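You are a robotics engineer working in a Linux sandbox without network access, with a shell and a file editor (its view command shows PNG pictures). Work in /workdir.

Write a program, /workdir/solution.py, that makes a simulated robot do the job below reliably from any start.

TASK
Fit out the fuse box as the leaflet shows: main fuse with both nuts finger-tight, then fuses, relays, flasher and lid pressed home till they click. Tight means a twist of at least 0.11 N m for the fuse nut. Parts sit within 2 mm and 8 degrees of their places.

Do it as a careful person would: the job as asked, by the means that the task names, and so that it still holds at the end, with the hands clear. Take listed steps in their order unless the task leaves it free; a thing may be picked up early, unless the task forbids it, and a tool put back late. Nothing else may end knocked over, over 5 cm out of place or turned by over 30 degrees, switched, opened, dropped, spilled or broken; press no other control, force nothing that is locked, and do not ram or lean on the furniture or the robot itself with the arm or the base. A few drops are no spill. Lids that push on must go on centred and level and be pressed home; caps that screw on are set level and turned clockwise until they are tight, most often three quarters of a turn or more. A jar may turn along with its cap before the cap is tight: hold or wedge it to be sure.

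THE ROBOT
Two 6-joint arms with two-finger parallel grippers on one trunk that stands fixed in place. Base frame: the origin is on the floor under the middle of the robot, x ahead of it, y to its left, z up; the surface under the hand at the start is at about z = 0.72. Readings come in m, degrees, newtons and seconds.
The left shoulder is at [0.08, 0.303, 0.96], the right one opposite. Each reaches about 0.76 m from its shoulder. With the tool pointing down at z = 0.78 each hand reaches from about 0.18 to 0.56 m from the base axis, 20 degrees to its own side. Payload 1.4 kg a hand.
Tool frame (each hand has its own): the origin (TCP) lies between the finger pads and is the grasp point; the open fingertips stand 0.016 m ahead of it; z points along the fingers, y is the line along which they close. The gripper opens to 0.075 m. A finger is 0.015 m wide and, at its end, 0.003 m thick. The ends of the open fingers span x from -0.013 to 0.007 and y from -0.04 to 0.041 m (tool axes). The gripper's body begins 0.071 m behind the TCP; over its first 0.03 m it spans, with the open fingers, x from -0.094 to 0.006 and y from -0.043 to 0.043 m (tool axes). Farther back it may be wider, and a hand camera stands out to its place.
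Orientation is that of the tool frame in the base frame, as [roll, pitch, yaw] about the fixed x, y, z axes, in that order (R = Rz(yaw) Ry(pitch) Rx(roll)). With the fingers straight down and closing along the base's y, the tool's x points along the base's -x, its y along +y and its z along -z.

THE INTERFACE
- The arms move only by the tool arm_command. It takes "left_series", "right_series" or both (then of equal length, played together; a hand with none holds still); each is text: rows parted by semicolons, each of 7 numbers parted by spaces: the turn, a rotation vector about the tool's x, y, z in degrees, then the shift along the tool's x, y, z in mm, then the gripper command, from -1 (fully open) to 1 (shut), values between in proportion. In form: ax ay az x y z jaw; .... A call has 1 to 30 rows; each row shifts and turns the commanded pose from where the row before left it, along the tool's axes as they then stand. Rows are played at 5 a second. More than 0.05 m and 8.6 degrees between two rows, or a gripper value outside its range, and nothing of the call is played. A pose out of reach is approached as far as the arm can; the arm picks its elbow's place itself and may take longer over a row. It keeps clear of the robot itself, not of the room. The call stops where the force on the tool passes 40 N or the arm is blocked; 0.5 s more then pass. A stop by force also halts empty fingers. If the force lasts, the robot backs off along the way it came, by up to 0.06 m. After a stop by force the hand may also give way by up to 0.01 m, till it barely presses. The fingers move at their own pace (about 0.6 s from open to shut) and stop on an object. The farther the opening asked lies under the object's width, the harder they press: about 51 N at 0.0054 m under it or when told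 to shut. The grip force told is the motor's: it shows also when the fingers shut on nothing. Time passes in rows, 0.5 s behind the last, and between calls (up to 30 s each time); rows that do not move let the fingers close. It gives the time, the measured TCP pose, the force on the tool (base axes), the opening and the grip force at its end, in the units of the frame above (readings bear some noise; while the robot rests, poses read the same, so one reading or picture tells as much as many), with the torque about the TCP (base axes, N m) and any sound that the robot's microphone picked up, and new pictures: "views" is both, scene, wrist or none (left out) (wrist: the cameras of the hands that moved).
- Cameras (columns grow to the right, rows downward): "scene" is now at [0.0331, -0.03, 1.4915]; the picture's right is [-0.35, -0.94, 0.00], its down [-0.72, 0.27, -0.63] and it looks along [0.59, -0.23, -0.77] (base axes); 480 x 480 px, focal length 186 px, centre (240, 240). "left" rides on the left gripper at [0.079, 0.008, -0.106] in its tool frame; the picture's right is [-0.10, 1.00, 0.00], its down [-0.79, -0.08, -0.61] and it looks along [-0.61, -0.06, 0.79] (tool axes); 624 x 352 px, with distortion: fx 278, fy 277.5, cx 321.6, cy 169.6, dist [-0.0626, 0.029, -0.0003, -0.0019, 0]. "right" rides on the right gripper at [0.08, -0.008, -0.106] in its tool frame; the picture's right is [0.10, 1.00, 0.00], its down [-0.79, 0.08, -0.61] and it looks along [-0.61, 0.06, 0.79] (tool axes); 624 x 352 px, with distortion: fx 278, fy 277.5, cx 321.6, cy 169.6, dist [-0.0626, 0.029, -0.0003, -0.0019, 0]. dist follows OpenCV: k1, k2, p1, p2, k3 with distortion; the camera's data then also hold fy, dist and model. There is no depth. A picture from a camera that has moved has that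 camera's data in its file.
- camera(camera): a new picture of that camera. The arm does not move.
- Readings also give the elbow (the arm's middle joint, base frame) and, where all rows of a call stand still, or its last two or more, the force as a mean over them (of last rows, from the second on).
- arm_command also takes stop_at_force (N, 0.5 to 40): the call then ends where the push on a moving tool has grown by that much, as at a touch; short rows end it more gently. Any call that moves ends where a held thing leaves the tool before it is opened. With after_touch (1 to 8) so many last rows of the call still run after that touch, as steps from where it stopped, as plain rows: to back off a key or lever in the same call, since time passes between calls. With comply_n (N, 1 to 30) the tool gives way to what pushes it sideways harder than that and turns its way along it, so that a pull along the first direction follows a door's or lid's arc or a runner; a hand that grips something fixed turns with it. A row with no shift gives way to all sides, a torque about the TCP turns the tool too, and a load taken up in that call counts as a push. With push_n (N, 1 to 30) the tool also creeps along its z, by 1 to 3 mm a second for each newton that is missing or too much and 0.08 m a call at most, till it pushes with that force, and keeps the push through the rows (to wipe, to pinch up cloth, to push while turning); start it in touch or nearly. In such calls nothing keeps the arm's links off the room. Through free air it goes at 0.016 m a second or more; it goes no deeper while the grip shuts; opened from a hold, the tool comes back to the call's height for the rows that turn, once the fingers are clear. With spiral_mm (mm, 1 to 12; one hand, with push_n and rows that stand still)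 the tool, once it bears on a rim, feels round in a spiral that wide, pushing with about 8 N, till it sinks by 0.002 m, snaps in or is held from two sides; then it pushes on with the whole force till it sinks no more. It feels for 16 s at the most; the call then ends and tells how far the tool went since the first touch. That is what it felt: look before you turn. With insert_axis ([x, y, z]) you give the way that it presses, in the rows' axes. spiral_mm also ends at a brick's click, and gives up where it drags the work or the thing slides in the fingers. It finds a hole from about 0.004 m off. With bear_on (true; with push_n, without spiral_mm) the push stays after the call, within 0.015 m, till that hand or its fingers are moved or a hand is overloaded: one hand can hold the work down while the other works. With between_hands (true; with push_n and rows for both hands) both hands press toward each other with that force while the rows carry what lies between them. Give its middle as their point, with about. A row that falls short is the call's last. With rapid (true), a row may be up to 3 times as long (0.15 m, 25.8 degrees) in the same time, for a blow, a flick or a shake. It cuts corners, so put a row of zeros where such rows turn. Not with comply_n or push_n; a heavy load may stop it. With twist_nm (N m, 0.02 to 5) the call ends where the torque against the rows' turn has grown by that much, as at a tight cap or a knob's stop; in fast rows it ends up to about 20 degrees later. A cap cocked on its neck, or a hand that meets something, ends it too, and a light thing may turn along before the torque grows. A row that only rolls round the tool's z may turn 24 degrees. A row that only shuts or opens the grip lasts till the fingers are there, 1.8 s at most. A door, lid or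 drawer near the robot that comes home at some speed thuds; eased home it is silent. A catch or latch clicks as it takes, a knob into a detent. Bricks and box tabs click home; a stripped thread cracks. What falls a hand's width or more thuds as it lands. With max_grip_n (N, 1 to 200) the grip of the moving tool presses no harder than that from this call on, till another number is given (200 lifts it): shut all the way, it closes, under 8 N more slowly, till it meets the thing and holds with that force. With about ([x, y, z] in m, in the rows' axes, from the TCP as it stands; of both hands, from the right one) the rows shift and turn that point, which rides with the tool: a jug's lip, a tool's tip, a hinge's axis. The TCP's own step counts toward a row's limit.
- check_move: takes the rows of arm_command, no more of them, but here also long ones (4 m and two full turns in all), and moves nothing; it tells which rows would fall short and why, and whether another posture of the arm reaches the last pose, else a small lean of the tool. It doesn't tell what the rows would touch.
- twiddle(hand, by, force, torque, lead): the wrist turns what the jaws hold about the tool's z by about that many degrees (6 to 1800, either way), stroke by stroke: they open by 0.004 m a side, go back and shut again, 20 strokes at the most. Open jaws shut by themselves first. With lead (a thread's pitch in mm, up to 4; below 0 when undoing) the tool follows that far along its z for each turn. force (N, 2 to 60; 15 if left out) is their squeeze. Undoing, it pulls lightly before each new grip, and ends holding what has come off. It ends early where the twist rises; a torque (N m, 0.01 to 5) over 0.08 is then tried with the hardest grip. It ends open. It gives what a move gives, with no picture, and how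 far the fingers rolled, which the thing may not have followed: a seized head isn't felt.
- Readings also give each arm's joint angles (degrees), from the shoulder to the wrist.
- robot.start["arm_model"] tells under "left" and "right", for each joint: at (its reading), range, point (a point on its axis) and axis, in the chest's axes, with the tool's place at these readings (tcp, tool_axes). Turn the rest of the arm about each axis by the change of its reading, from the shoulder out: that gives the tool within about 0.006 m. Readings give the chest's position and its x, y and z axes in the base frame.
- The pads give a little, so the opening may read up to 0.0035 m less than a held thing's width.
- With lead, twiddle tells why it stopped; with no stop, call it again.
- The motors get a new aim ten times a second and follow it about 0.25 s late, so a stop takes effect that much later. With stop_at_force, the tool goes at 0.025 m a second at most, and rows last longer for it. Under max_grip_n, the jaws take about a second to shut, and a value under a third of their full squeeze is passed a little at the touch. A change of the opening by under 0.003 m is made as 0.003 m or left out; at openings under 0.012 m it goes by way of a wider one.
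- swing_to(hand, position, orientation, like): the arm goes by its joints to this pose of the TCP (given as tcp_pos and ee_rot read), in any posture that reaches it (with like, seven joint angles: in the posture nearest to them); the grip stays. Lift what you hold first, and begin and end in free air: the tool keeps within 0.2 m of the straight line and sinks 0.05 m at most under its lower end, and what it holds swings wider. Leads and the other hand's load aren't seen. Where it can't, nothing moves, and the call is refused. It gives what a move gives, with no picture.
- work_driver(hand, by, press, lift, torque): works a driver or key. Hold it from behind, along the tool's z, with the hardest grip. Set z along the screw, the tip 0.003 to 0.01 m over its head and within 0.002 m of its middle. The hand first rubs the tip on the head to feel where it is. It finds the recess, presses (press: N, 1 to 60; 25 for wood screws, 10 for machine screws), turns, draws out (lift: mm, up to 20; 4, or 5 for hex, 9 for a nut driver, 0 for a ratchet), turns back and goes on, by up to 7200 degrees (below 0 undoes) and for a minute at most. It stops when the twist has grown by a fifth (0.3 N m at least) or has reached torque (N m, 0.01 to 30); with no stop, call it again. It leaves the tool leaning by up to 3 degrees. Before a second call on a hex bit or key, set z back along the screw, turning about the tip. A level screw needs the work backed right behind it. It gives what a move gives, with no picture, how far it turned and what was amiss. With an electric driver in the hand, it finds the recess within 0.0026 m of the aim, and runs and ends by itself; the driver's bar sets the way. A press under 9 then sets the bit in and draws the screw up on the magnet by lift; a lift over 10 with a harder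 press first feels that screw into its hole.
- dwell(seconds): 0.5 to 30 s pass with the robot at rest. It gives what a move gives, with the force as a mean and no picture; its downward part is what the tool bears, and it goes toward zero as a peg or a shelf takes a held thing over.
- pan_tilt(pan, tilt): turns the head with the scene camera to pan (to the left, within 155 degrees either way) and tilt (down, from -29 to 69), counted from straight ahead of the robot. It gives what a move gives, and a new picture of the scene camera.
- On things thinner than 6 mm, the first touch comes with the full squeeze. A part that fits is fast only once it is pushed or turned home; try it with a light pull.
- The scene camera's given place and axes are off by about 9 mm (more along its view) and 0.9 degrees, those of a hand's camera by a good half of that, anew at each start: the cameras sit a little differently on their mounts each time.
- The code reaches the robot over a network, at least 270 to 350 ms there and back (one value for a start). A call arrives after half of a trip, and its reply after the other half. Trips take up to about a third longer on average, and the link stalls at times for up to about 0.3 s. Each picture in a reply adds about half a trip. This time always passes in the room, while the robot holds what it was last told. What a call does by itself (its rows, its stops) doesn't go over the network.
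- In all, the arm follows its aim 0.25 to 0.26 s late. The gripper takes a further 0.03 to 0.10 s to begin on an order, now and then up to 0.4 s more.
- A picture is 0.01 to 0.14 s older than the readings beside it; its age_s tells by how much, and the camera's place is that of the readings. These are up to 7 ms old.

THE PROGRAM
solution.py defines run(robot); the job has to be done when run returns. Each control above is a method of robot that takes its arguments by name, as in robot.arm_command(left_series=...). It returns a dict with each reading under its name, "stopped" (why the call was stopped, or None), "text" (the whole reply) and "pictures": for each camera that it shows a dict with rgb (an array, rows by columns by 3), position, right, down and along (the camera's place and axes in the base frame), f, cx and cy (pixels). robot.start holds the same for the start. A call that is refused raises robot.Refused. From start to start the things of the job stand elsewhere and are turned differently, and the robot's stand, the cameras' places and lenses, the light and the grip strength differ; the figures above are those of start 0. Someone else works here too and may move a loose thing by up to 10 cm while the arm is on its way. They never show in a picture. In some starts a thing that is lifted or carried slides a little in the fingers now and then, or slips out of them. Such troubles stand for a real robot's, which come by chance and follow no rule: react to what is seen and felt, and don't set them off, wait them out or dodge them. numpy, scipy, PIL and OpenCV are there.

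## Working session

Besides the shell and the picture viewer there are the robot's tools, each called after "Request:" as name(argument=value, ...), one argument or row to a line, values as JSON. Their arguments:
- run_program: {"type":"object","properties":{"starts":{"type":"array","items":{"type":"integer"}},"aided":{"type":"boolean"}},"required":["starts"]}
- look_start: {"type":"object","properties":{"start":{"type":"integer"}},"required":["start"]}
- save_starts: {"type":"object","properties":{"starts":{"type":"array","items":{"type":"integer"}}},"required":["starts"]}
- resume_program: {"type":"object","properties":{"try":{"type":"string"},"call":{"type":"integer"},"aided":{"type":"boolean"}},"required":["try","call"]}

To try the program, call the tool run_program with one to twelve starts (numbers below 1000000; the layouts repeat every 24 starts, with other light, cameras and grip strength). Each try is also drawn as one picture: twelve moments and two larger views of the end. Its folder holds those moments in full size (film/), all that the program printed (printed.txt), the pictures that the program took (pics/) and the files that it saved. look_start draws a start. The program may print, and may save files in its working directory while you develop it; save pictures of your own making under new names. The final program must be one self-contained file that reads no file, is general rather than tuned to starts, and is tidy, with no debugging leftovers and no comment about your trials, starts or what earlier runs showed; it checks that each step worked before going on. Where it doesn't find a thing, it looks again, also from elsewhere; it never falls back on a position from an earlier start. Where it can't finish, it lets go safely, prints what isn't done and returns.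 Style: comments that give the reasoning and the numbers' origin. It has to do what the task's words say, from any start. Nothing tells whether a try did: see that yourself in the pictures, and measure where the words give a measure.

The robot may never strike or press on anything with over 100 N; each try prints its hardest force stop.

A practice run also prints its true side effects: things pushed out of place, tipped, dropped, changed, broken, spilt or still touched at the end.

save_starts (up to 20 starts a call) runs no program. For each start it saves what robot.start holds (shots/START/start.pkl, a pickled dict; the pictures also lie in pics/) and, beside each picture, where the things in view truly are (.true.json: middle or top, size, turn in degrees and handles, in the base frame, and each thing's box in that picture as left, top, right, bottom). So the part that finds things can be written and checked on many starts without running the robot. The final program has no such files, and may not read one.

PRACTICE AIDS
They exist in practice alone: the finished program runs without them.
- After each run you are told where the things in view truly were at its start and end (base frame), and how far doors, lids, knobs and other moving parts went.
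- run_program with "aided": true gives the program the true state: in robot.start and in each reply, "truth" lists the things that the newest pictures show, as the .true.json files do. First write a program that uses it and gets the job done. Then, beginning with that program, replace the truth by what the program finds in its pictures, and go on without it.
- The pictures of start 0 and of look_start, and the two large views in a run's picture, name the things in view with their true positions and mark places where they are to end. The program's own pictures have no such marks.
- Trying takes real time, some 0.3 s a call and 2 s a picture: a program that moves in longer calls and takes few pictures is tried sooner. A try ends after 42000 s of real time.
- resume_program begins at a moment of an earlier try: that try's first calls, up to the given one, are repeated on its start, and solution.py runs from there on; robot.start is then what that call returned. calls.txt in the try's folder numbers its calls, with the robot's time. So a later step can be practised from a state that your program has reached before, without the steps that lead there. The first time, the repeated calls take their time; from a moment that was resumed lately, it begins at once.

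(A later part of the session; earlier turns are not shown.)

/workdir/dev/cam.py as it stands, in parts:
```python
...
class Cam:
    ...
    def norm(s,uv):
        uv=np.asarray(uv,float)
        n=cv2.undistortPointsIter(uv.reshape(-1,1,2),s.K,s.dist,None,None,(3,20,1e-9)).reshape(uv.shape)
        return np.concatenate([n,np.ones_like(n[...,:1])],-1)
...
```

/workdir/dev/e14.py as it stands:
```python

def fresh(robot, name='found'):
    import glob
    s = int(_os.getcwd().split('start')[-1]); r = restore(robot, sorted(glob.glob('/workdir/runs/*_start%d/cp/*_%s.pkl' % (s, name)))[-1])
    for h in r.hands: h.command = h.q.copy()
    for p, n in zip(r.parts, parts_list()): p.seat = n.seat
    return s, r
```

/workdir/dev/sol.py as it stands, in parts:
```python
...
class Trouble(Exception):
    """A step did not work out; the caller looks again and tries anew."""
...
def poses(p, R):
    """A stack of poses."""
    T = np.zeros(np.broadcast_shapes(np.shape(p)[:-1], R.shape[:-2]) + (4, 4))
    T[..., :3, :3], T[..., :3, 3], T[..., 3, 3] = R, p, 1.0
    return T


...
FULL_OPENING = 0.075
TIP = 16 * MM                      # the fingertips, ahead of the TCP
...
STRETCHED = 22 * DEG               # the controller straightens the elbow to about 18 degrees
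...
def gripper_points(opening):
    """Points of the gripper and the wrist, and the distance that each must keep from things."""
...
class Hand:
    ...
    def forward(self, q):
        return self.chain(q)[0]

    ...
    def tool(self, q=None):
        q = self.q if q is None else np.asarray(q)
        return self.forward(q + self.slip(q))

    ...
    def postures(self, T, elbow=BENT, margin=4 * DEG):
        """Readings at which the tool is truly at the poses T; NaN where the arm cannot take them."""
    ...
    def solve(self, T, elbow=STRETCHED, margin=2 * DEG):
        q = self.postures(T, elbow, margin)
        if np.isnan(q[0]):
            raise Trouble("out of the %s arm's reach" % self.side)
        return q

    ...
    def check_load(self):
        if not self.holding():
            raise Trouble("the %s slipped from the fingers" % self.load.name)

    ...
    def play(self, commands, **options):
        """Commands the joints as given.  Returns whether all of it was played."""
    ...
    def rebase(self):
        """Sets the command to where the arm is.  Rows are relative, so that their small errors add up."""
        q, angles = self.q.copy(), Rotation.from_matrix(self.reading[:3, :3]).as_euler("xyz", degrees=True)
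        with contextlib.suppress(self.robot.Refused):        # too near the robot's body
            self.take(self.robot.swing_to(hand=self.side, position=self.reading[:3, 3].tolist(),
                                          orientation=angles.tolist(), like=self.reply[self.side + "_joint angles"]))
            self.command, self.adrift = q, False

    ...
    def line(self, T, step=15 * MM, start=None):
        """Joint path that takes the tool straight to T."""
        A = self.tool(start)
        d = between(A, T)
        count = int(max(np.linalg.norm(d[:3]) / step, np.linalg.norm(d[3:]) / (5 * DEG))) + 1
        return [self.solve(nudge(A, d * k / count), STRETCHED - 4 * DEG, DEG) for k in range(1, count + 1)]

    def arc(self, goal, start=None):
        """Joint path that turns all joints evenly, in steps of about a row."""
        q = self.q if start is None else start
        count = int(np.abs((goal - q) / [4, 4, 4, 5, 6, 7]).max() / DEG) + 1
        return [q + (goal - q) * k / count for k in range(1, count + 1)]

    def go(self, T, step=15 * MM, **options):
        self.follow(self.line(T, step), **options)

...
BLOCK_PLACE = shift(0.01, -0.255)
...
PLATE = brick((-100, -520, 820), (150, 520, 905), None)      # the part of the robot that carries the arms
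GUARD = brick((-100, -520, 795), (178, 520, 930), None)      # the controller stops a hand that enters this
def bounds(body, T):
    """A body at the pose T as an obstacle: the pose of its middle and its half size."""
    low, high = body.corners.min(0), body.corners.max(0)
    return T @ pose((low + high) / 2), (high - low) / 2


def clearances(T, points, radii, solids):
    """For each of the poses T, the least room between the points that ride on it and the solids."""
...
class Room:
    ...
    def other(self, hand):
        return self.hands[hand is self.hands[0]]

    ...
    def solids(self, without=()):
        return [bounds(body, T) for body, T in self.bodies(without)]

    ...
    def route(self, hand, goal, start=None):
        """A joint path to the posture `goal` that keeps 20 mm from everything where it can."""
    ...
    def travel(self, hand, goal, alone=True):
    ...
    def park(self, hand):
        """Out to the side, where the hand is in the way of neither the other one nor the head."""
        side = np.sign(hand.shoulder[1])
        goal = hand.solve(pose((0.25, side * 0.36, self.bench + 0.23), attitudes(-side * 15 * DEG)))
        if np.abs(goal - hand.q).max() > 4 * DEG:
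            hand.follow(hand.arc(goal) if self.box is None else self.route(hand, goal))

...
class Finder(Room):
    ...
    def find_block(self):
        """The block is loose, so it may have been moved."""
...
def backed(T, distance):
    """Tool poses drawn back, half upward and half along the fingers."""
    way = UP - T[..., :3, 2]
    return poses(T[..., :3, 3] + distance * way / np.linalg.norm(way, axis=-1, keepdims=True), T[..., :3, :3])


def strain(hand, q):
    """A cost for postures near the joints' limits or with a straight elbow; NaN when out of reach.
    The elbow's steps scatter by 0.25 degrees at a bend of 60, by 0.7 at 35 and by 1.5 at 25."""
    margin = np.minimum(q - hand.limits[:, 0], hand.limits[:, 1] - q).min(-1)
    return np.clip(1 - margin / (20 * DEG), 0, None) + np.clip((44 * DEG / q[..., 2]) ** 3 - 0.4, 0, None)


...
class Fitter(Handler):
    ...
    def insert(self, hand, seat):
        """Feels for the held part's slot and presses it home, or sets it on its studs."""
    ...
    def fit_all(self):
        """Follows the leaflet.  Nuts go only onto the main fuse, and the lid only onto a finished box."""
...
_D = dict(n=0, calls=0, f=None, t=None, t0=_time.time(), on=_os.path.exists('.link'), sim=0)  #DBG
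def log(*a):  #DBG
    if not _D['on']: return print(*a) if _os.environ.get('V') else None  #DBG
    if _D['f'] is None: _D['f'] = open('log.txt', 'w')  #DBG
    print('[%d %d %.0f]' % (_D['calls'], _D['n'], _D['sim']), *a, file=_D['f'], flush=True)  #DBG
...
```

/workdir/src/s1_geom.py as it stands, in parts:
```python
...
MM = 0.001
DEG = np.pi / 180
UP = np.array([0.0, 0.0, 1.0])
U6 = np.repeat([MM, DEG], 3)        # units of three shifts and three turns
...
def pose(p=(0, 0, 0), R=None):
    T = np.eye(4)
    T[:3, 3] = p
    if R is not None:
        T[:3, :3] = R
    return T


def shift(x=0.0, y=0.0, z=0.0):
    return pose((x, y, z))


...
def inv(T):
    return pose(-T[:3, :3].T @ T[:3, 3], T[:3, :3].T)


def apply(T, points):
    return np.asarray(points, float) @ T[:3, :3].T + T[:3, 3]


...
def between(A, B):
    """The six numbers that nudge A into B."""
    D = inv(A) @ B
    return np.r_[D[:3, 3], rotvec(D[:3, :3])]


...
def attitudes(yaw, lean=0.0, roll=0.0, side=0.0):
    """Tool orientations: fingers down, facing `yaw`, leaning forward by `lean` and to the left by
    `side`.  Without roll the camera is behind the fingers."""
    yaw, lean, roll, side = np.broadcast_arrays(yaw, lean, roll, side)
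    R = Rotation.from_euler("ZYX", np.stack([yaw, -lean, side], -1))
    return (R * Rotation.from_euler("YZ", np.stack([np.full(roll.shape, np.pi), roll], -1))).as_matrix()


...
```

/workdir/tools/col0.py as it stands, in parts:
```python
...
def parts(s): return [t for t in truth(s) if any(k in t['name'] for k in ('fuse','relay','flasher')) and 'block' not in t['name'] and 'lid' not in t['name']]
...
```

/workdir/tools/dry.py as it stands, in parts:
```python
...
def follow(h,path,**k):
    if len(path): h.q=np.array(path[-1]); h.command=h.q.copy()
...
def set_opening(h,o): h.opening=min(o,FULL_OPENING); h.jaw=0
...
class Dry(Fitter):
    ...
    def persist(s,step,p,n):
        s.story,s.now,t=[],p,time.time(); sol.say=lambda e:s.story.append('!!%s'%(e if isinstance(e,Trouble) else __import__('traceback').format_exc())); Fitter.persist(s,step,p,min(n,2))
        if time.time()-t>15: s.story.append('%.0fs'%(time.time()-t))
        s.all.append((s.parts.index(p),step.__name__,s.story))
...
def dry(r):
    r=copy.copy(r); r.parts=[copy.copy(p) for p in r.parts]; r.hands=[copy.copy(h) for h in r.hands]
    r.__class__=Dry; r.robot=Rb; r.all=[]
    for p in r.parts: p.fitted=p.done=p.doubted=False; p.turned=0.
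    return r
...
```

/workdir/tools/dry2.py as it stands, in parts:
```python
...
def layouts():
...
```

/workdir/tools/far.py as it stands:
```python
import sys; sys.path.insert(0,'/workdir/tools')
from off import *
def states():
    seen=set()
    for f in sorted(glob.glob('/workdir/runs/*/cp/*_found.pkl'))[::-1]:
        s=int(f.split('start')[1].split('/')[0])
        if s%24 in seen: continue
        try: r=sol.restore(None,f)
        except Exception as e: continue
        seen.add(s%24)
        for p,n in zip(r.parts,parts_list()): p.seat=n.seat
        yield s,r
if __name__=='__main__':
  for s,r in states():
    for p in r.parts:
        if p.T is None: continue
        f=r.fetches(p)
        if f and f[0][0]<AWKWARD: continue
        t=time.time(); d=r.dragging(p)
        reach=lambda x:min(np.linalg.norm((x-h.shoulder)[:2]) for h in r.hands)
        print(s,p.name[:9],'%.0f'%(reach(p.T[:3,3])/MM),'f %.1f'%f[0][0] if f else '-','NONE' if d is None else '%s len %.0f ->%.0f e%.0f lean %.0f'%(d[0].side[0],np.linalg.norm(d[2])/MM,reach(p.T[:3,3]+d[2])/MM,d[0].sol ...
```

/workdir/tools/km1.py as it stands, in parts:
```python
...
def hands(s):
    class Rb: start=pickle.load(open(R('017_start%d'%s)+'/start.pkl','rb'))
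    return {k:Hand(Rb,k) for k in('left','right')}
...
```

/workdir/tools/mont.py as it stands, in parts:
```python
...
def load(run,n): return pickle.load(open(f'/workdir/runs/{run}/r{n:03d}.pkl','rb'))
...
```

View /workdir/pics/b.png

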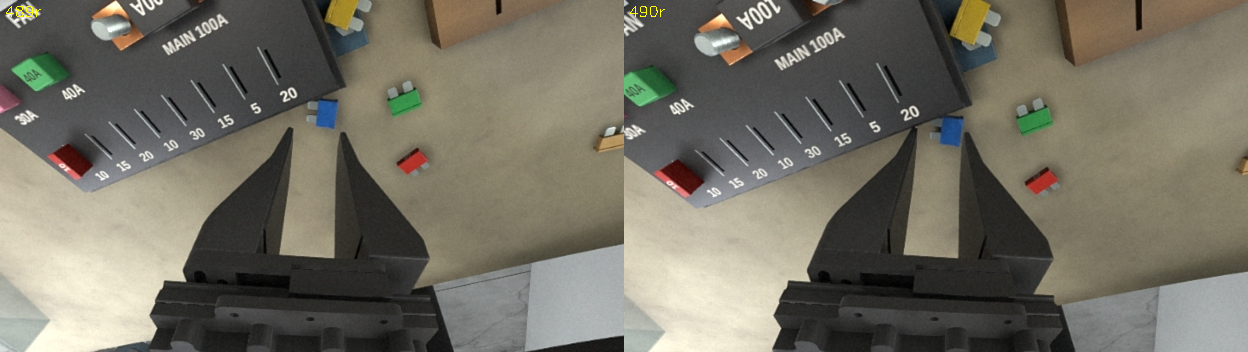

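View /workdir/pics/a.png

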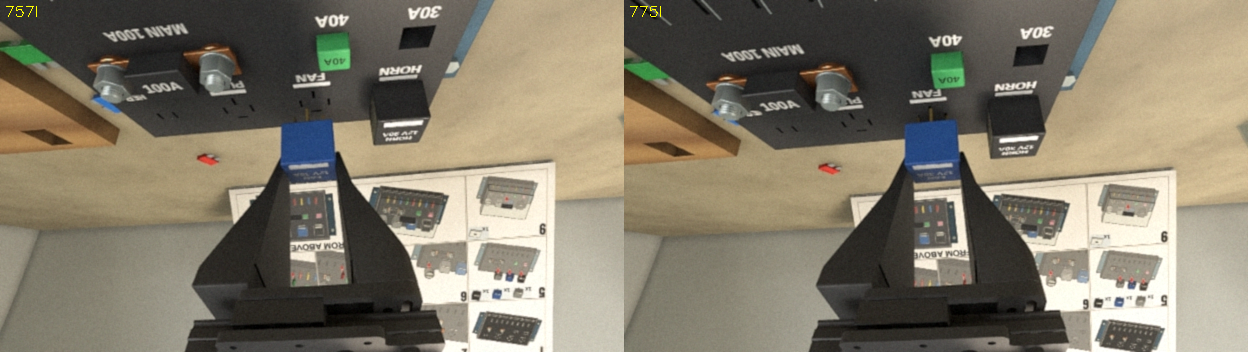

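```bash
cd /workdir && sed -n 1,244p src/s6_find.py
```

```text
# ---------------------------------------------------------------- finding the parts

# Large parts first, so that their pins do not pass for small ones; those that look alike compete.
SEARCH_ORDER = (("lid",), ("main", "relay", "flasher"), ("cartridge",), ("blade",), ("nut",))


def local_peaks(values, radius, least):
    """The rows and columns of the local maxima, highest first."""
    top = cv2.dilate(values, np.ones((2 * radius + 1,) * 2))
    places = np.argwhere((values == top) & (values > least))
    return places[np.argsort(-values[tuple(places.T)])]


def is_black(T, views):
    """Whether the top of a relay-sized thing is black (0.6 of the bench's brightness or less) or grey (0.9 or more)."""
    top = T[:3, 3] + grid(*[np.arange(-8, 9, 2) * MM] * 2, 12 * MM)
    return bool(np.median([view.colour(view.project(top), "shade") for view in views]) < -0.14)


def gleam(kind, T, views):
    """How much a thing looks like bare steel, from 0 to 1: in places as bright as the bench, in others half as bright."""
    spots = apply(T, 0.9 * kind.shape.skin[kind.colour][0])[None]
    dull, bright = np.mean([np.percentile(view.colour(view.project(spots), "shade"), (5, 85)) for view in views], 0)
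    return np.clip([(bright + 0.17) / 0.12, 0.4 + (bright - dull) / 0.6], 0, 1).prod()


class Finder(Room):
    def paint(self, view, wanted=None):
        """Works out the colours of a picture.  Known things that share a part's colour count as unseen."""
        def clear_of(T, *bodies):
            return view.outside([apply(T, fill(cuboid(body.corners.min(0), body.corners.max(0)), 0.05)) for body in bodies], 1)

        lid = self.parts[-1]
        view.free = view.free * clear_of(np.eye(4), PLATE) * (1 - clear_of(self.box, BENCH))
        if self.leaflet is not None:
            view.free = view.free * clear_of(self.leaflet, brick((-4, -225, 0), (60, 225, 330), None))
        case, block = clear_of(self.box, CASE, LEDGE, *BOLTS, *POSTS), clear_of(self.block, BLOCK)
        bench = 1 - clear_of(self.box, brick((-280, -500, -29), (190, 300, -28), None))
        classify(view, bench * view.free * case * block > 0, clear_of(self.box, FLANGES) == 0)
        haze = 1 if lid.T is None or lid is wanted else clear_of(lid.T, lid.kind.shape.solids[1])
        for colour, seen in ("dark", case * block), ("neutral", case * haze), ("black", case), ("warm", block):
            view.colours[colour][seen == 0] = 128

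    def level(self, points):
        """Height of whatever lies under the points, loose things aside."""
        height = np.full(np.shape(points)[:-1], self.bench)
        for body in FLANGES, *BOLTS, CASE, BLOCK:
            flat = apply(inv(self.block if body is BLOCK else self.box), points)[..., :2]
            low, high = body.corners.min(0), body.corners.max(0)
            height[((flat > low[:2]) & (flat < high[:2])).all(-1)] = self.box[2, 3] + high[2]
        return height

    def rested(self, kind, T):
        """The poses T, raised or lowered until the part bears on what is under it."""
        points = kind.shape.edges[0, ::3] @ T[:, :3, :3].transpose(0, 2, 1)
        heights = (self.level(T[:, None, :3, 3] + 0.85 * points) - points[..., 2]).max(1)
        return poses(np.c_[T[:, :2, 3], heights], T[:, :3, :3])

    def unhidden(self, view, point, without=()):
        """A mask of the pixels in which no known thing stands between the camera and `point`."""
        bodies = []
        for S, half in self.solids([self.parts[-1], *without]):        # the lid is clear
            here, eye = apply(inv(S), [point, view.centre])
            k = (np.abs(here) - half).argmax()        # the face that parts the body from the point
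            if 0 < abs(here[k]) - half[k] < 0.08 and eye[k] * np.sign(here[k]) < half[k] and half.max() < 0.15:
                bodies.append(apply(S, fill(cuboid(-half, half), 0.05)))
        return view.outside(bodies, 1)

    def showing(self, views, point, size, count=3):
        """The views that show a thing of this size at `point` best: whole, near and steep."""
        spots, ranked, clear = cuboid((-size, -size, 0), (size, size, size / 2))[None], [], []
        for view in views:
            ray, share = view.centre - point, view.sample(view.project(point + 1.3 * spots), view.free).mean()
            if ray @ view.T[:3, 2] < 0 and share > 0.6:
                ranked.append((ray @ ray / ray[2] / share ** 4, view))
        for rank, view in sorted(ranked, key=lambda item: item[0])[:2 * count]:
            mask = self.unhidden(view, point)
            share = view.sample(view.project(point + 0.6 * spots), mask).mean()
            if share > 0.3:
                clear.append((rank / share ** 4, view, mask))
        clear.sort(key=lambda item: item[0])
        return [view.masked(mask) for rank, view, mask in clear[:count] if rank < 2.5 * clear[0][0]]

    def find_leaflet(self, views):
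        """The leaflet's foot is a long white strip."""
        for view in views:
            self.paint(view)
        cell = 2 * MM
        xs, ys = np.arange(0.1, 0.34, cell), np.arange(-0.4, 0.5, cell)
        paper = evidence(views, apply(self.box, grid(xs, ys, -BOX_HEIGHT)), "neutral")

        def draw(yaw):
            x, y, _ = np.moveaxis(apply(turn(z=-yaw), grid(np.arange(-30, 31) * cell, np.arange(-125, 126) * cell)), -1, 0)
            return np.where((x > 0) & (np.abs(y) < 0.21), 1, -1).astype(np.float32) * (np.abs(x) < 0.016) * (np.abs(y) < 0.245)

        _, yaw, row, column = best_matches(paper, draw, np.arange(-10, 10.1, 0.5) * DEG)[0]
        self.leaflet = self.box @ shift(xs[row], ys[column], -BOX_HEIGHT) @ turn(z=yaw) @ LEAFLET_LEAN

    def block_astray(self, view):
        """Whether a painted view shows wood where the block should not be."""
        around = apply(self.block, grid(*[np.arange(-0.22, 0.22, 4 * MM)] * 2, BLOCK.corners[:, 2].max()))
        wood = evidence([view.masked(view.outside([apply(self.block, fill(BLOCK.corners, 0.05))]))], around, "wood")
        return (cv2.erode(wood, np.ones((3, 3))) > 0.3).sum() > 8        # more than any brown part makes

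    def find_block(self):
        """The block is loose, so it may have been moved."""
        views = self.pictures([(apply(self.block, (0, y, 0)), -UP) for y in (-0.06, 0.06)], 0.28)
        for view in views:
            self.paint(view)
        cell = 2 * MM
        xs, ys = np.arange(-0.3, 0.3, cell), np.arange(-0.56, 0.0, cell)
        wood = evidence(views, apply(self.box, grid(xs, ys, BLOCK.corners[:, 2].max())), "wood")

        def draw(yaw):
            beyond = (np.abs(apply(turn(z=-yaw), grid(*[np.arange(-78, 79) * cell] * 2))) - BLOCK.corners.max(0))[..., :2].max(-1)
            return (-np.sign(beyond) * (beyond < 0.015)).astype(np.float32)

        _, yaw, row, column = best_matches(wood, draw, np.arange(-90, 90, 2) * DEG)[0]
        T = self.box @ shift(xs[row], ys[column]) @ turn(z=yaw)
        self.block = fit_edges(Shape([BLOCK], False), T, views, np.array([3, 3, 0.1, 0.1, 0.1, 2]) * U6)[0]

    def fit_resting(self, kind, up, point, views):
        """The pose near `point` at which a part that lies with `up` upward best explains the views."""
        score = functools.partial(agreement, kind.shape, views=views)
        x, y, yaw = combinations(point[0] + np.array([-3, 3]) * MM, point[1] + np.array([-3, 3]) * MM, np.arange(0, 360, 15) * DEG)
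        T = kind.resting(up, x, y, yaw, self.level(point))
        if kind.name == "flasher":        # it may have rolled
            T = np.concatenate([T @ turn(z=roll * DEG) for roll in (0, 45, 90, 135)])
        T = evolve(score, T, np.array([2, 2, 0, 0, 0, 8]) * U6)
        around = self.level(point + cuboid((-1, -1, 0), (1, 1, 0)) * kind.shape.high.max() * 1.3)
        level = self.sharpen(kind, T, views, [2, 2, 0.1, 0.1, 0.1, 8])
        if kind.name == "lid" or np.ptp(around) < 1 * MM:
            return level
        T = evolve(score, T[None], np.array([3, 3, 0, 14, 14, 8]) * U6, 7, mend=functools.partial(self.rested, kind))
        leaning = self.sharpen(kind, T, views, [2, 2, 0.7, 5, 5, 8])
        return leaning if leaning[0] > level[0] - 0.03 else level

    def sharpen(self, kind, T, views, spread):
        """Draws the pose onto the edges; returns how well it then fits, and the pose."""
        sharp, _ = fit_edges(kind.shape, T, views, spread * U6, reach=6 if kind.name == "lid" else 3)
        before, after = overlap(kind.shape, T, views), overlap(kind.shape, sharp, views)
        return (after, sharp) if after > before - 0.12 else (before, T)

    def candidates(self, kind, views, ground, any_face):
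        """Scores, poses and views of the likeliest parts of a kind that lie on the points `ground`."""
        points = ground + (0, 0, kind.resting(kind.ups[0], 0, 0, 0.0, 0)[2, 3] + 1 * MM)
        plane = evidence(views, points, kind.colour)
        if kind.name == "lid":        # its dark handle lies in the middle of a haze
            plane = np.minimum(plane, 3 * cv2.blur(evidence(views, points, "haze"), (45, 45)))
        width = np.prod(kind.half) ** (1 / 3) / np.linalg.norm(points[1, 0] - points[0, 0])
        blobs = cv2.GaussianBlur(plane.clip(0), (0, 0), 0.6 * width) - cv2.GaussianBlur(plane.clip(0), (0, 0), 1.5 * width)
        peaks = [point for point in points[tuple(local_peaks(blobs, int(1.5 * width), 0.08).T)] if not self.occupied(point)]
        options = []
        for point in peaks[:9 if kind.colour in ("neutral", "dark") else 5]:
            seen = self.showing(views, point, kind.half.max())
            if seen:
                fits = [self.fit_resting(kind, kind.ups[0], point, seen)]
                if 0.2 < fits[0][0] < 0.6 and kind.colour not in ("neutral", "dark") or any_face:
                    ups = kind.ups[1:-1 if kind.name == "blade" and point[2] < self.bench + 0.015 else None]        # it stands only in a slot
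                    fits += [(score - 0.1, T) for up in ups for score, T in [self.fit_resting(kind, up, point, seen)]]
                    log('faces', kind.name, np.array([(s, crispness(kind.shape, T, seen)) for s, T in fits]).ravel())  #DBG
                score, T = max(fits, key=lambda fit: fit[0] * crispness(kind.shape, fit[1], seen) ** 2)
                options.append((score * gleam(kind, T, seen) if kind.name == "nut" else score, T, seen))
        return [option for option in options if self.possible(kind, option[1])]

    def possible(self, kind, T):
        """Black things may pass for the lid's handle, but then the lid would be inside a fixture."""
        points = apply(shift(z=6 * MM) @ T, kind.shape.edges[0]).astype(np.float32)
        return kind.name != "lid" or clearances(np.eye(4)[None], points, 0 * points[:, 0], self.solids(self.parts))[0] > -5 * MM

    def occupied(self, point):
        bodies = [bounds(body, part.T) for part in self.parts if part.T is not None for body in part.kind.shape.solids]
        return any(np.all(np.abs(apply(inv(S), point)) < half + 3 * MM) for S, half in bodies + [bounds(post, self.box) for post in POSTS])

    def detect(self, views, least, any_face=False):
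        """Places those parts that are missing and that the views show with a score over `least`."""
        for view in views:
            self.paint(view)
        ground = apply(self.box, grid(np.arange(-0.32, 0.32, 2 * MM), np.arange(-0.56, 0.52, 2 * MM)))
        ground[..., 2] = self.level(ground)
        for names in SEARCH_ORDER:
            missing = [part for part in self.parts if part.T is None and part.kind.name in names]
            options = [(*option, kind) for kind in dict.fromkeys(part.kind for part in missing) for option in self.candidates(kind, views, ground, any_face)]
            for score, T, seen, kind in sorted(options, key=lambda option: -option[0]):
                part = next((part for part in missing if part.T is None and part.kind is kind and part.black in (None, is_black(T, seen))), None)
                if score > 0.15: log('cand', kind.colour, kind.name, '%.2f' % score, apply(inv(self.box), T[:3, 3]) / MM, part is not None and not self.occupied(T[:3, 3]))  #DBG
                if part is not None and score > least and not self.occupied(T[:3, 3]):
                    part.T = read_print(kind, T, views, self.bodies(self.parts[-1:]))
                    part.score = score  #DBG
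            if missing and "lid" in names:
                for view in views:
                    self.paint(view)

    def survey(self, step=0.0):
        """Views of the whole bench around the box; `step` shifts them."""
        places = [(x, y) for x in (-0.22, -0.11, 0.0, 0.1, 0.19) for y in (0.27, 0.1, -0.07, -0.24, -0.41)] + [(-0.08, 0.44), (0.1, 0.44)]
        return self.pictures([(apply(self.box, (x - step / 2, y + step, -BOX_HEIGHT)), -UP) for x, y in places], 0.26)

    def close_looks(self, parts):
        """Near views of parts; of those with print on their head, from both ends."""
        return self.pictures([(part.T[:3, 3], unit(-UP + side * part.T[:3, 2] * (1, 1, 0))) for part in parts
                              if part.kind.name != "lid" for side in ((0.8, -0.8) if part.kind.name in PRINTED else (0,))], 0.17)

    def confirm(self, views, any_face):
        """Takes near views of all that might be a missing part, and places those that hold up."""
        for view in views:
            self.paint(view)
        if any(map(self.block_astray, views)):
            self.find_block()
        for _ in range(2):
            missing = [part for part in self.parts if part.T is None]
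            self.detect(views, 0.15, any_face)
            guessed = [part for part in missing if part.T is not None]
            if guessed:
                views += self.close_looks(guessed)
                for part in guessed:
                    part.T = None
                self.detect(views, 0.33, any_face)
            if not guessed or all(part.T is not None for part in missing):
                break

    def search(self, wanted, near=None):
        """Finds the wanted parts: first around the point `near`, then all over the bench."""
        if near is not None:
            spots = near * (1, 1, 0) + self.bench * UP + np.array([(-0.05, 0, 0), (0.05, 0.04, 0), (0.05, -0.04, 0)])
            self.confirm(self.pictures([(spot, -UP) for spot in spots], 0.24), True)
        for step in (0.0, 0.08, -0.05):
            if any(part.T is None for part in wanted):
                views = self.survey(step)
                if self.leaflet is None:
                    self.find_leaflet(views)
                for part in self.parts:        # one may have been moved, or taken for another
                    part.T = part.T if part.fitted else None
                self.confirm(views, near is not None or step != 0)
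        for part in wanted: log('FOUND', part.name, *(() if part.T is None else ('%.2f' % part.score, part.T[:3, 3], part.T[2, :3])))  #DBG

    def search_again(self, part):
        near, part.T = None if part.T is None else part.T[:3, 3], None
        self.search([part], near)

    def locate(self, part, view, read=True):
        """Corrects a lying part's pose by a near view.  Returns False if that shows it is not there."""
```

```bash
cd /workdir && cat > dev/e21.py <<'E'

def check(h, T):
    d = between(h.forward(h.command), h.forward(h.solve(T)))
    return h.robot.check_move(**{h.side + '_series': ' '.join('%.3f' % v for v in (*d[3:] / DEG, *d[:3] / MM, h.jaw))})['text']

def guard_map(r):
    h = r.hands[0]; h.set_opening(.025)
    r.travel(h, h.solve(pose((.30, .35, .80), attitudes(0.))))
    for lean, roll, side in [(-40, 0, 0), (-35, 0, 0), (-30, 0, 0), (-40, 30, 0), (-40, -30, 0), (-40, 60, 0), (-40, 90, 0), (-30, 60, 0), (-30, 90, 0), (-20, 90, 0), (-10, 90, 0), (0, 90, 0), (0, 0, 0), (-50, 90, 0), (-50, 45, 0)]:
        R = attitudes(0., lean * DEG, roll * DEG, side * DEG); at = lambda x, z=.724: pose((x, .35, z), R) @ shift(z=-TIP)
        try: h.follow(h.arc(h.solve(at(.31, .80)))); h.rebase()
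        except Trouble as e: log('  ', e); continue
        lo, hi, why = .12, .30, ''
        for _ in range(7):
            x = (lo + hi) / 2
            try: t = check(h, at(x))
            except Trouble as e: t = 'short ' + str(e)
            if 'short' in t: lo, why = x, t
            else: hi = x
        pts, rad = gripper_points(.025); q = h.solve(at(hi))
        log('MAP', lean, roll, side, '%.0f' % (hi / MM), 'guard %.0f plate %.0f' % tuple(clearances(h.forward(q)[None], pts, rad, [bounds(b, np.eye(4))])[0] / MM for b in (GUARD, PLATE)), why[:200].replace('\n', '|'))

def run(robot):
    s, r = fresh(robot); _D['limit'] = 26 * 60
    for p in r.parts: p.doubted = p.done = False
    plan = {24: [7, 9, 8], 25: [5, 3, 15], 27: [0, 1, 2], 34: [8, 4, 6], 36: [17, 13], 43: [0, 2, 3]}
    todo = [r.parts[k] for k in plan.get(s, [])]
    def in_hand(self, hand, T):
        if hand.load in todo:
            todo.remove(hand.load)
            if not hand.load.kind.flat: self.travel(hand, hand.solve(T))
            else:
                path = self.route(hand, hand.solve(T)); self.park(self.other(hand)); hand.follow(path[:max(1, len(path) // 4)])
            log('DROP', hand.load.name, hand.tool()[:3, 3]); hand.set_opening(hand.opening + .012); hand.play([hand.command] * 5); hand.jaw = 1.; hand.play([hand.command] * 4)
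            hand.check_load()
        Finder.in_hand(self, hand, T)
    Fitter.in_hand = in_hand; Fitter.screw = lambda self, part: None
    try:
        if s == 42: return guard_map(r)
        if s == 23:
            r.find_block(); log('block', between(r.box @ BLOCK_PLACE, r.block) / U6)
            r.persist(r.fit, r.parts[12], 2)
        for k in plan.get(s, []): r.persist(r.fit, r.parts[k], 3)
    except _Stop: print('time')
E
tools/ed dev/e14.py dev/e21.py <<'E'
sub('s7','''        cost = strain(giver, giver.postures(places @ A)) + 3 * (places[:, 2, 3] - 0.79)
        places, cost = places[cost < 9], cost[cost < 9]
''','''        cost = strain(giver, giver.postures(places @ A)) + 3 * (places[:, 2, 3] - 0.79)
        places, cost = places[cost < 9], cost[cost < 9]
        cost += np.clip(1 - self.bare(places[:, :3, 3]) / 0.05, 0, None)        # where it can be picked up if it falls
''','''    def free_places(self, part):
''','''    def bare(self, points, without=()):
        """How far around each point the bench is free of things."""
        points = points * (1, 1, 0) + (self.bench + 4 * MM) * UP
        return np.min([np.linalg.norm((np.abs(apply(inv(S), points)) - half).clip(0), axis=1) for S, half in self.solids(without)], 0)

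    def free_places(self, part):
''','''        solids = self.solids([part])
        room = np.min([np.linalg.norm(np.clip(np.abs(apply(inv(S), places + (0, 0, 0.004))) - half, 0, None), axis=1) for S, half in solids], 0) - radius
''','''        room = self.bare(places, [part]) - radius
''','''        if cost < 9:
            way = np.array([backed(T, d) for d in (1.5 * MM, 8 * MM, 20 * MM, 35 * MM)])
            for k, spare in enumerate((16 * MM, 10 * MM, 6 * MM)):
                opening = min(grip.width + spare, FULL_OPENING)
                room = self.room(hand, way, opening, [part] if part.kind.name != "lid" else [], floor=False).min()
                if room > 0.5 * MM and self.room(hand, way[0], opening, [part])[0] > 0:
                    return cost + 0.5 * k + np.clip(1.5 - room / (2 * MM), 0, None), opening
        return np.inf, None
''','''        way, best = np.array([backed(T, d) for d in (1.5 * MM, 8 * MM, 20 * MM, 35 * MM)]), (np.inf, None)
        for extra, spare in (0.0, 16 * MM), (0.4, 10 * MM), (1.0, 6 * MM):
            if cost + extra < min(best[0], 9):
                opening = min(grip.width + spare, FULL_OPENING)
                room = self.room(hand, way, opening, [part] if part.kind.name != "lid" else [], floor=False).min()
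                if room > 0.5 * MM and self.room(hand, way[0], opening, [part])[0] > 0:
                    best = min(best, (cost + extra + max(0, 1.5 - room / (2.5 * MM)), opening))
        return best
''')
E
grep -n "def attitudes" -A10 src/s1_geom.py; grep -h "gap" runs/0*/log.txt | head -3 | cut -c1-300; timeout 300 python3 tools/dry.py 12 3 | cut -c1-250
```

```text
93:def attitudes(yaw, lean=0.0, roll=0.0, side=0.0):
94-    """Tool orientations: fingers down, facing `yaw`, leaning forward by `lean` and to the left by
95-    `side`.  Without roll the camera is behind the fingers."""
96-    yaw, lean, roll, side = np.broadcast_arrays(yaw, lean, roll, side)
97-    R = Rotation.from_euler("ZYX", np.stack([yaw, -lean, side], -1))
98-    return (R * Rotation.from_euler("YZ", np.stack([np.full(roll.shape, np.pi), roll], -1))).as_matrix()
99-
100-
101-def combinations(*values):
102-    """Every combination of the values, as one flat array for each argument."""
103-    return [a.ravel() for a in np.meshgrid(*values, indexing="ij")]
[5 0 16] gap 0.04 every row is in reach
[5 0 16] gap 0.02 every row is in reach
[5 0 16] gap 0.01 every row is in reach
12 25s ['pump relay', 'flasher', '10 A fuse of slot 1', '15 A fuse of slot 2', '20 A fuse of slot 3', '10 A fuse of slot 4', '30 A fuse of slot 5', '15 A fuse of slot 6', '5 A fuse of slot 7', '20 A fuse of slot 8', 'lid'] g4 drag85; g6 drag100; g7 d
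3 73s [] 1 r0 S180/180/180/50; 2 r0 S180/180/180/55 19s
```

```bash
cd /workdir && sed -i "s/if 'short' in t: lo/if 'every row is in reach' not in t: lo/" dev/e21.py && tools/build dev/e14.py dev/e21.py; timeout 300 python3 tools/dry.py 12 | cut -c250-700; head -36 tools/dry.py | cut -c1-220
```

```text
drag100; 1 l15 lay1 r40 S105/55/45/45; 2 r30 S115/120/120/45; 7 l50 lay0 l0 !!out of the left arm's reach !!out of the left arm's reach !!out of the left arm's reach !!out of the left arm's reach !!out of the left arm's reach; 8 !!out of the left arm's reach !!out of the left arm's reach !!out of the left arm's reach !!out of the left arm's reach !!out of the left arm's reach; 9 !!out of the left arm's reach !!out of the left arm's reach !!out of 
import sys; sys.path.insert(0,'/workdir/tools')
from far import *
import sol, copy
def follow(h,path,**k):
    if len(path): h.q=np.array(path[-1]); h.command=h.q.copy()
def settle(h,T,*a,**k): follow(h,[h.solve(T)]); return 0.0
def set_opening(h,o): h.opening=min(o,FULL_OPENING); h.jaw=0
Hand.follow,Hand.settle,Hand.set_opening=follow,settle,set_opening
Hand.play=Hand.rebase=Hand.press=Hand.ease=lambda *a,**k:True
Hand.view=lambda h:None
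sol.read_print=lambda kind,T,*a:T
class Dry(Fitter):
    def look(s,h): return None
    def locate(s,*a,**k): return True
    def block_astray(s,v): return False
    def trace_held(s,kind,T,*a): return T
    def shut(s,h,w): h.opening=w-1*MM; h.jaw=1; return True
    def lower(s,h,T,within=0): settle(h,T)
    def in_hand(s,h,T): s.travel(h,h.solve(T))
    def search_again(s,p):
        up=p.kind.up(p.T)
        if abs(up@{"blade":Z,"main":Y}.get(p.kind.name,0*Z))>.5 and not s.plugged(p): up=p.kind.ups[0]
        if p.T[2,:3]@up<.95 or p.T[2,3]<s.bench+.001:
            a=p.T[:3,:3]@(X if abs(up[2])>.5 else Z); p.T=p.kind.resting(up,p.T[0,3],p.T[1,3],heading(a),s.bench)
        else: p.T=s.rested(p.kind,p.T[None])[0] if not s.plugged(p) else p.T
    def insert(s,h,seat): settle(h,s.box@seat@inv(h.grip)); h.set_opening(h.opening+RELEASE)
    cover=insert
    def screw(s,p):
        h=s.fitting_grips(p)[0][1]; s.story.append('S'+'/'.join(str(None if x is None else len(x)*5-5) for x in [s.stroke(h,p,z*MM) for z in (7.5,5,2.5,0)])); p.T=s.box@p.seat
    def pick(s,h,p,g,o,twist=0.,anyhow=False): s.story.append('%s%s%.0f%s'%('' if p is s.now else '(%d)'%s.parts.index(p),h.side[0],g.lean/DEG,'t%.0f'%(twist/DEG) if twist else '')); return Fitter.pick(s,h,p,g,o,twist,an
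    def lay(s,h,P): s.story.append('lay%.0f'%P[2,2]); return Fitter.lay(s,h,P)
    def drag(s,p,h,path,m): s.story.append('drag%.0f'%(np.linalg.norm(m)/MM)); return Fitter.drag(s,p,h,path,m)
    def persist(s,step,p,n):
        s.story,s.now,t=[],p,time.time(); sol.say=lambda e:s.story.append('!!%s'%(e if isinstance(e,Trouble) else __import__('traceback').format_exc())); Fitter.persist(s,step,p,min(n,2))
        if time.time()-t>15: s.story.append('%.0fs'%(time.time()-t))
        s.all.append((s.parts.index(p),step.__name__,s.story))
```

```bash
cd /workdir && cat > /tmp/d.py <<'E'
import sys; sys.path.insert(0,'/workdir/tools')
from dry2 import *
import traceback
old=Trouble.__init__
seen=set()
def init(s,*a):
    k=' < '.join(f.name for f in traceback.extract_stack()[-2:-9:-1])
    if k not in seen: seen.add(k); print(a,k,[ (h.q/DEG).round() for h in r.hands])
Trouble.__init__=init
S=layouts()
r=dry(S[12]); r.fit_all()
E
python3 /tmp/d.py
```

```text
("out of the left arm's reach",) solve < line < go < hand_over < bring < fit < persist [array([27., 67., 60., 72., 33., 35.]), array([  41.,   12.,  126.,   19.,   71., -102.])]
("out of the left arm's reach",) solve < line < go < recover < persist < persist < fit_all [array([27., 67., 60., 72., 33., 35.]), array([  41.,   12.,  126.,   19.,   71., -102.])]
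("out of the left arm's reach",) solve < line < go < recover < clear_hands < persist < persist [array([27., 67., 60., 72., 33., 35.]), array([  41.,   12.,  126.,   19.,   71., -102.])]
```

```bash
cd /workdir && tools/ed dev/e14.py dev/e21.py <<'E'
cut('s8','        start = hand.tool()\n        for rise in','    def approach','''        path = hand.arc(hand.q + np.array([0, -6, 6, 0, 0, 0]) * DEG)        # at worst: the shoulder up, the elbow in
        for rise in (0.0, 0.15 * distance, 0.4 * distance):
            corner = shift(z=rise) @ hand.tool()
            with contextlib.suppress(Trouble):
                path = hand.line(corner) + hand.line(backed(corner, distance - rise), start=hand.solve(corner, STRETCHED - 3 * DEG, DEG))
        hand.follow(path)

    def back_away(self, hand):
        """Draws the fingers out from between those of the other hand: 50 mm, or as far as the arm can."""
        q = hand.postures(hand.tool() @ poses(np.outer([1, 2, 3, 4], -12.5 * MM * Z), np.eye(3)), STRETCHED - 4 * DEG, DEG)
        hand.follow(q[~np.isnan(q[:, 0])])

''')
sub('s8','giver.go(giver.tool() @ shift(z=-0.05))','self.back_away(giver)')
sub('s9','hand.go(hand.tool() @ shift(z=-0.05))','self.back_away(hand)')
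sub('s7','''        cost = strain(giver, giver.postures(places @ A)) + 3 * (places[:, 2, 3] - 0.79)
''','''        cost = strain(giver, giver.postures(places @ A)) + 3 * (places[:, 2, 3] - 0.79)
        cost += 0.5 * strain(giver, giver.postures(places @ A @ shift(z=-0.05), STRETCHED))
''')
E
grep -n "def approach" src/s8_work.py; python3 /tmp/d.py
```

```text
37:    def approach(self, hand, part, G):
```

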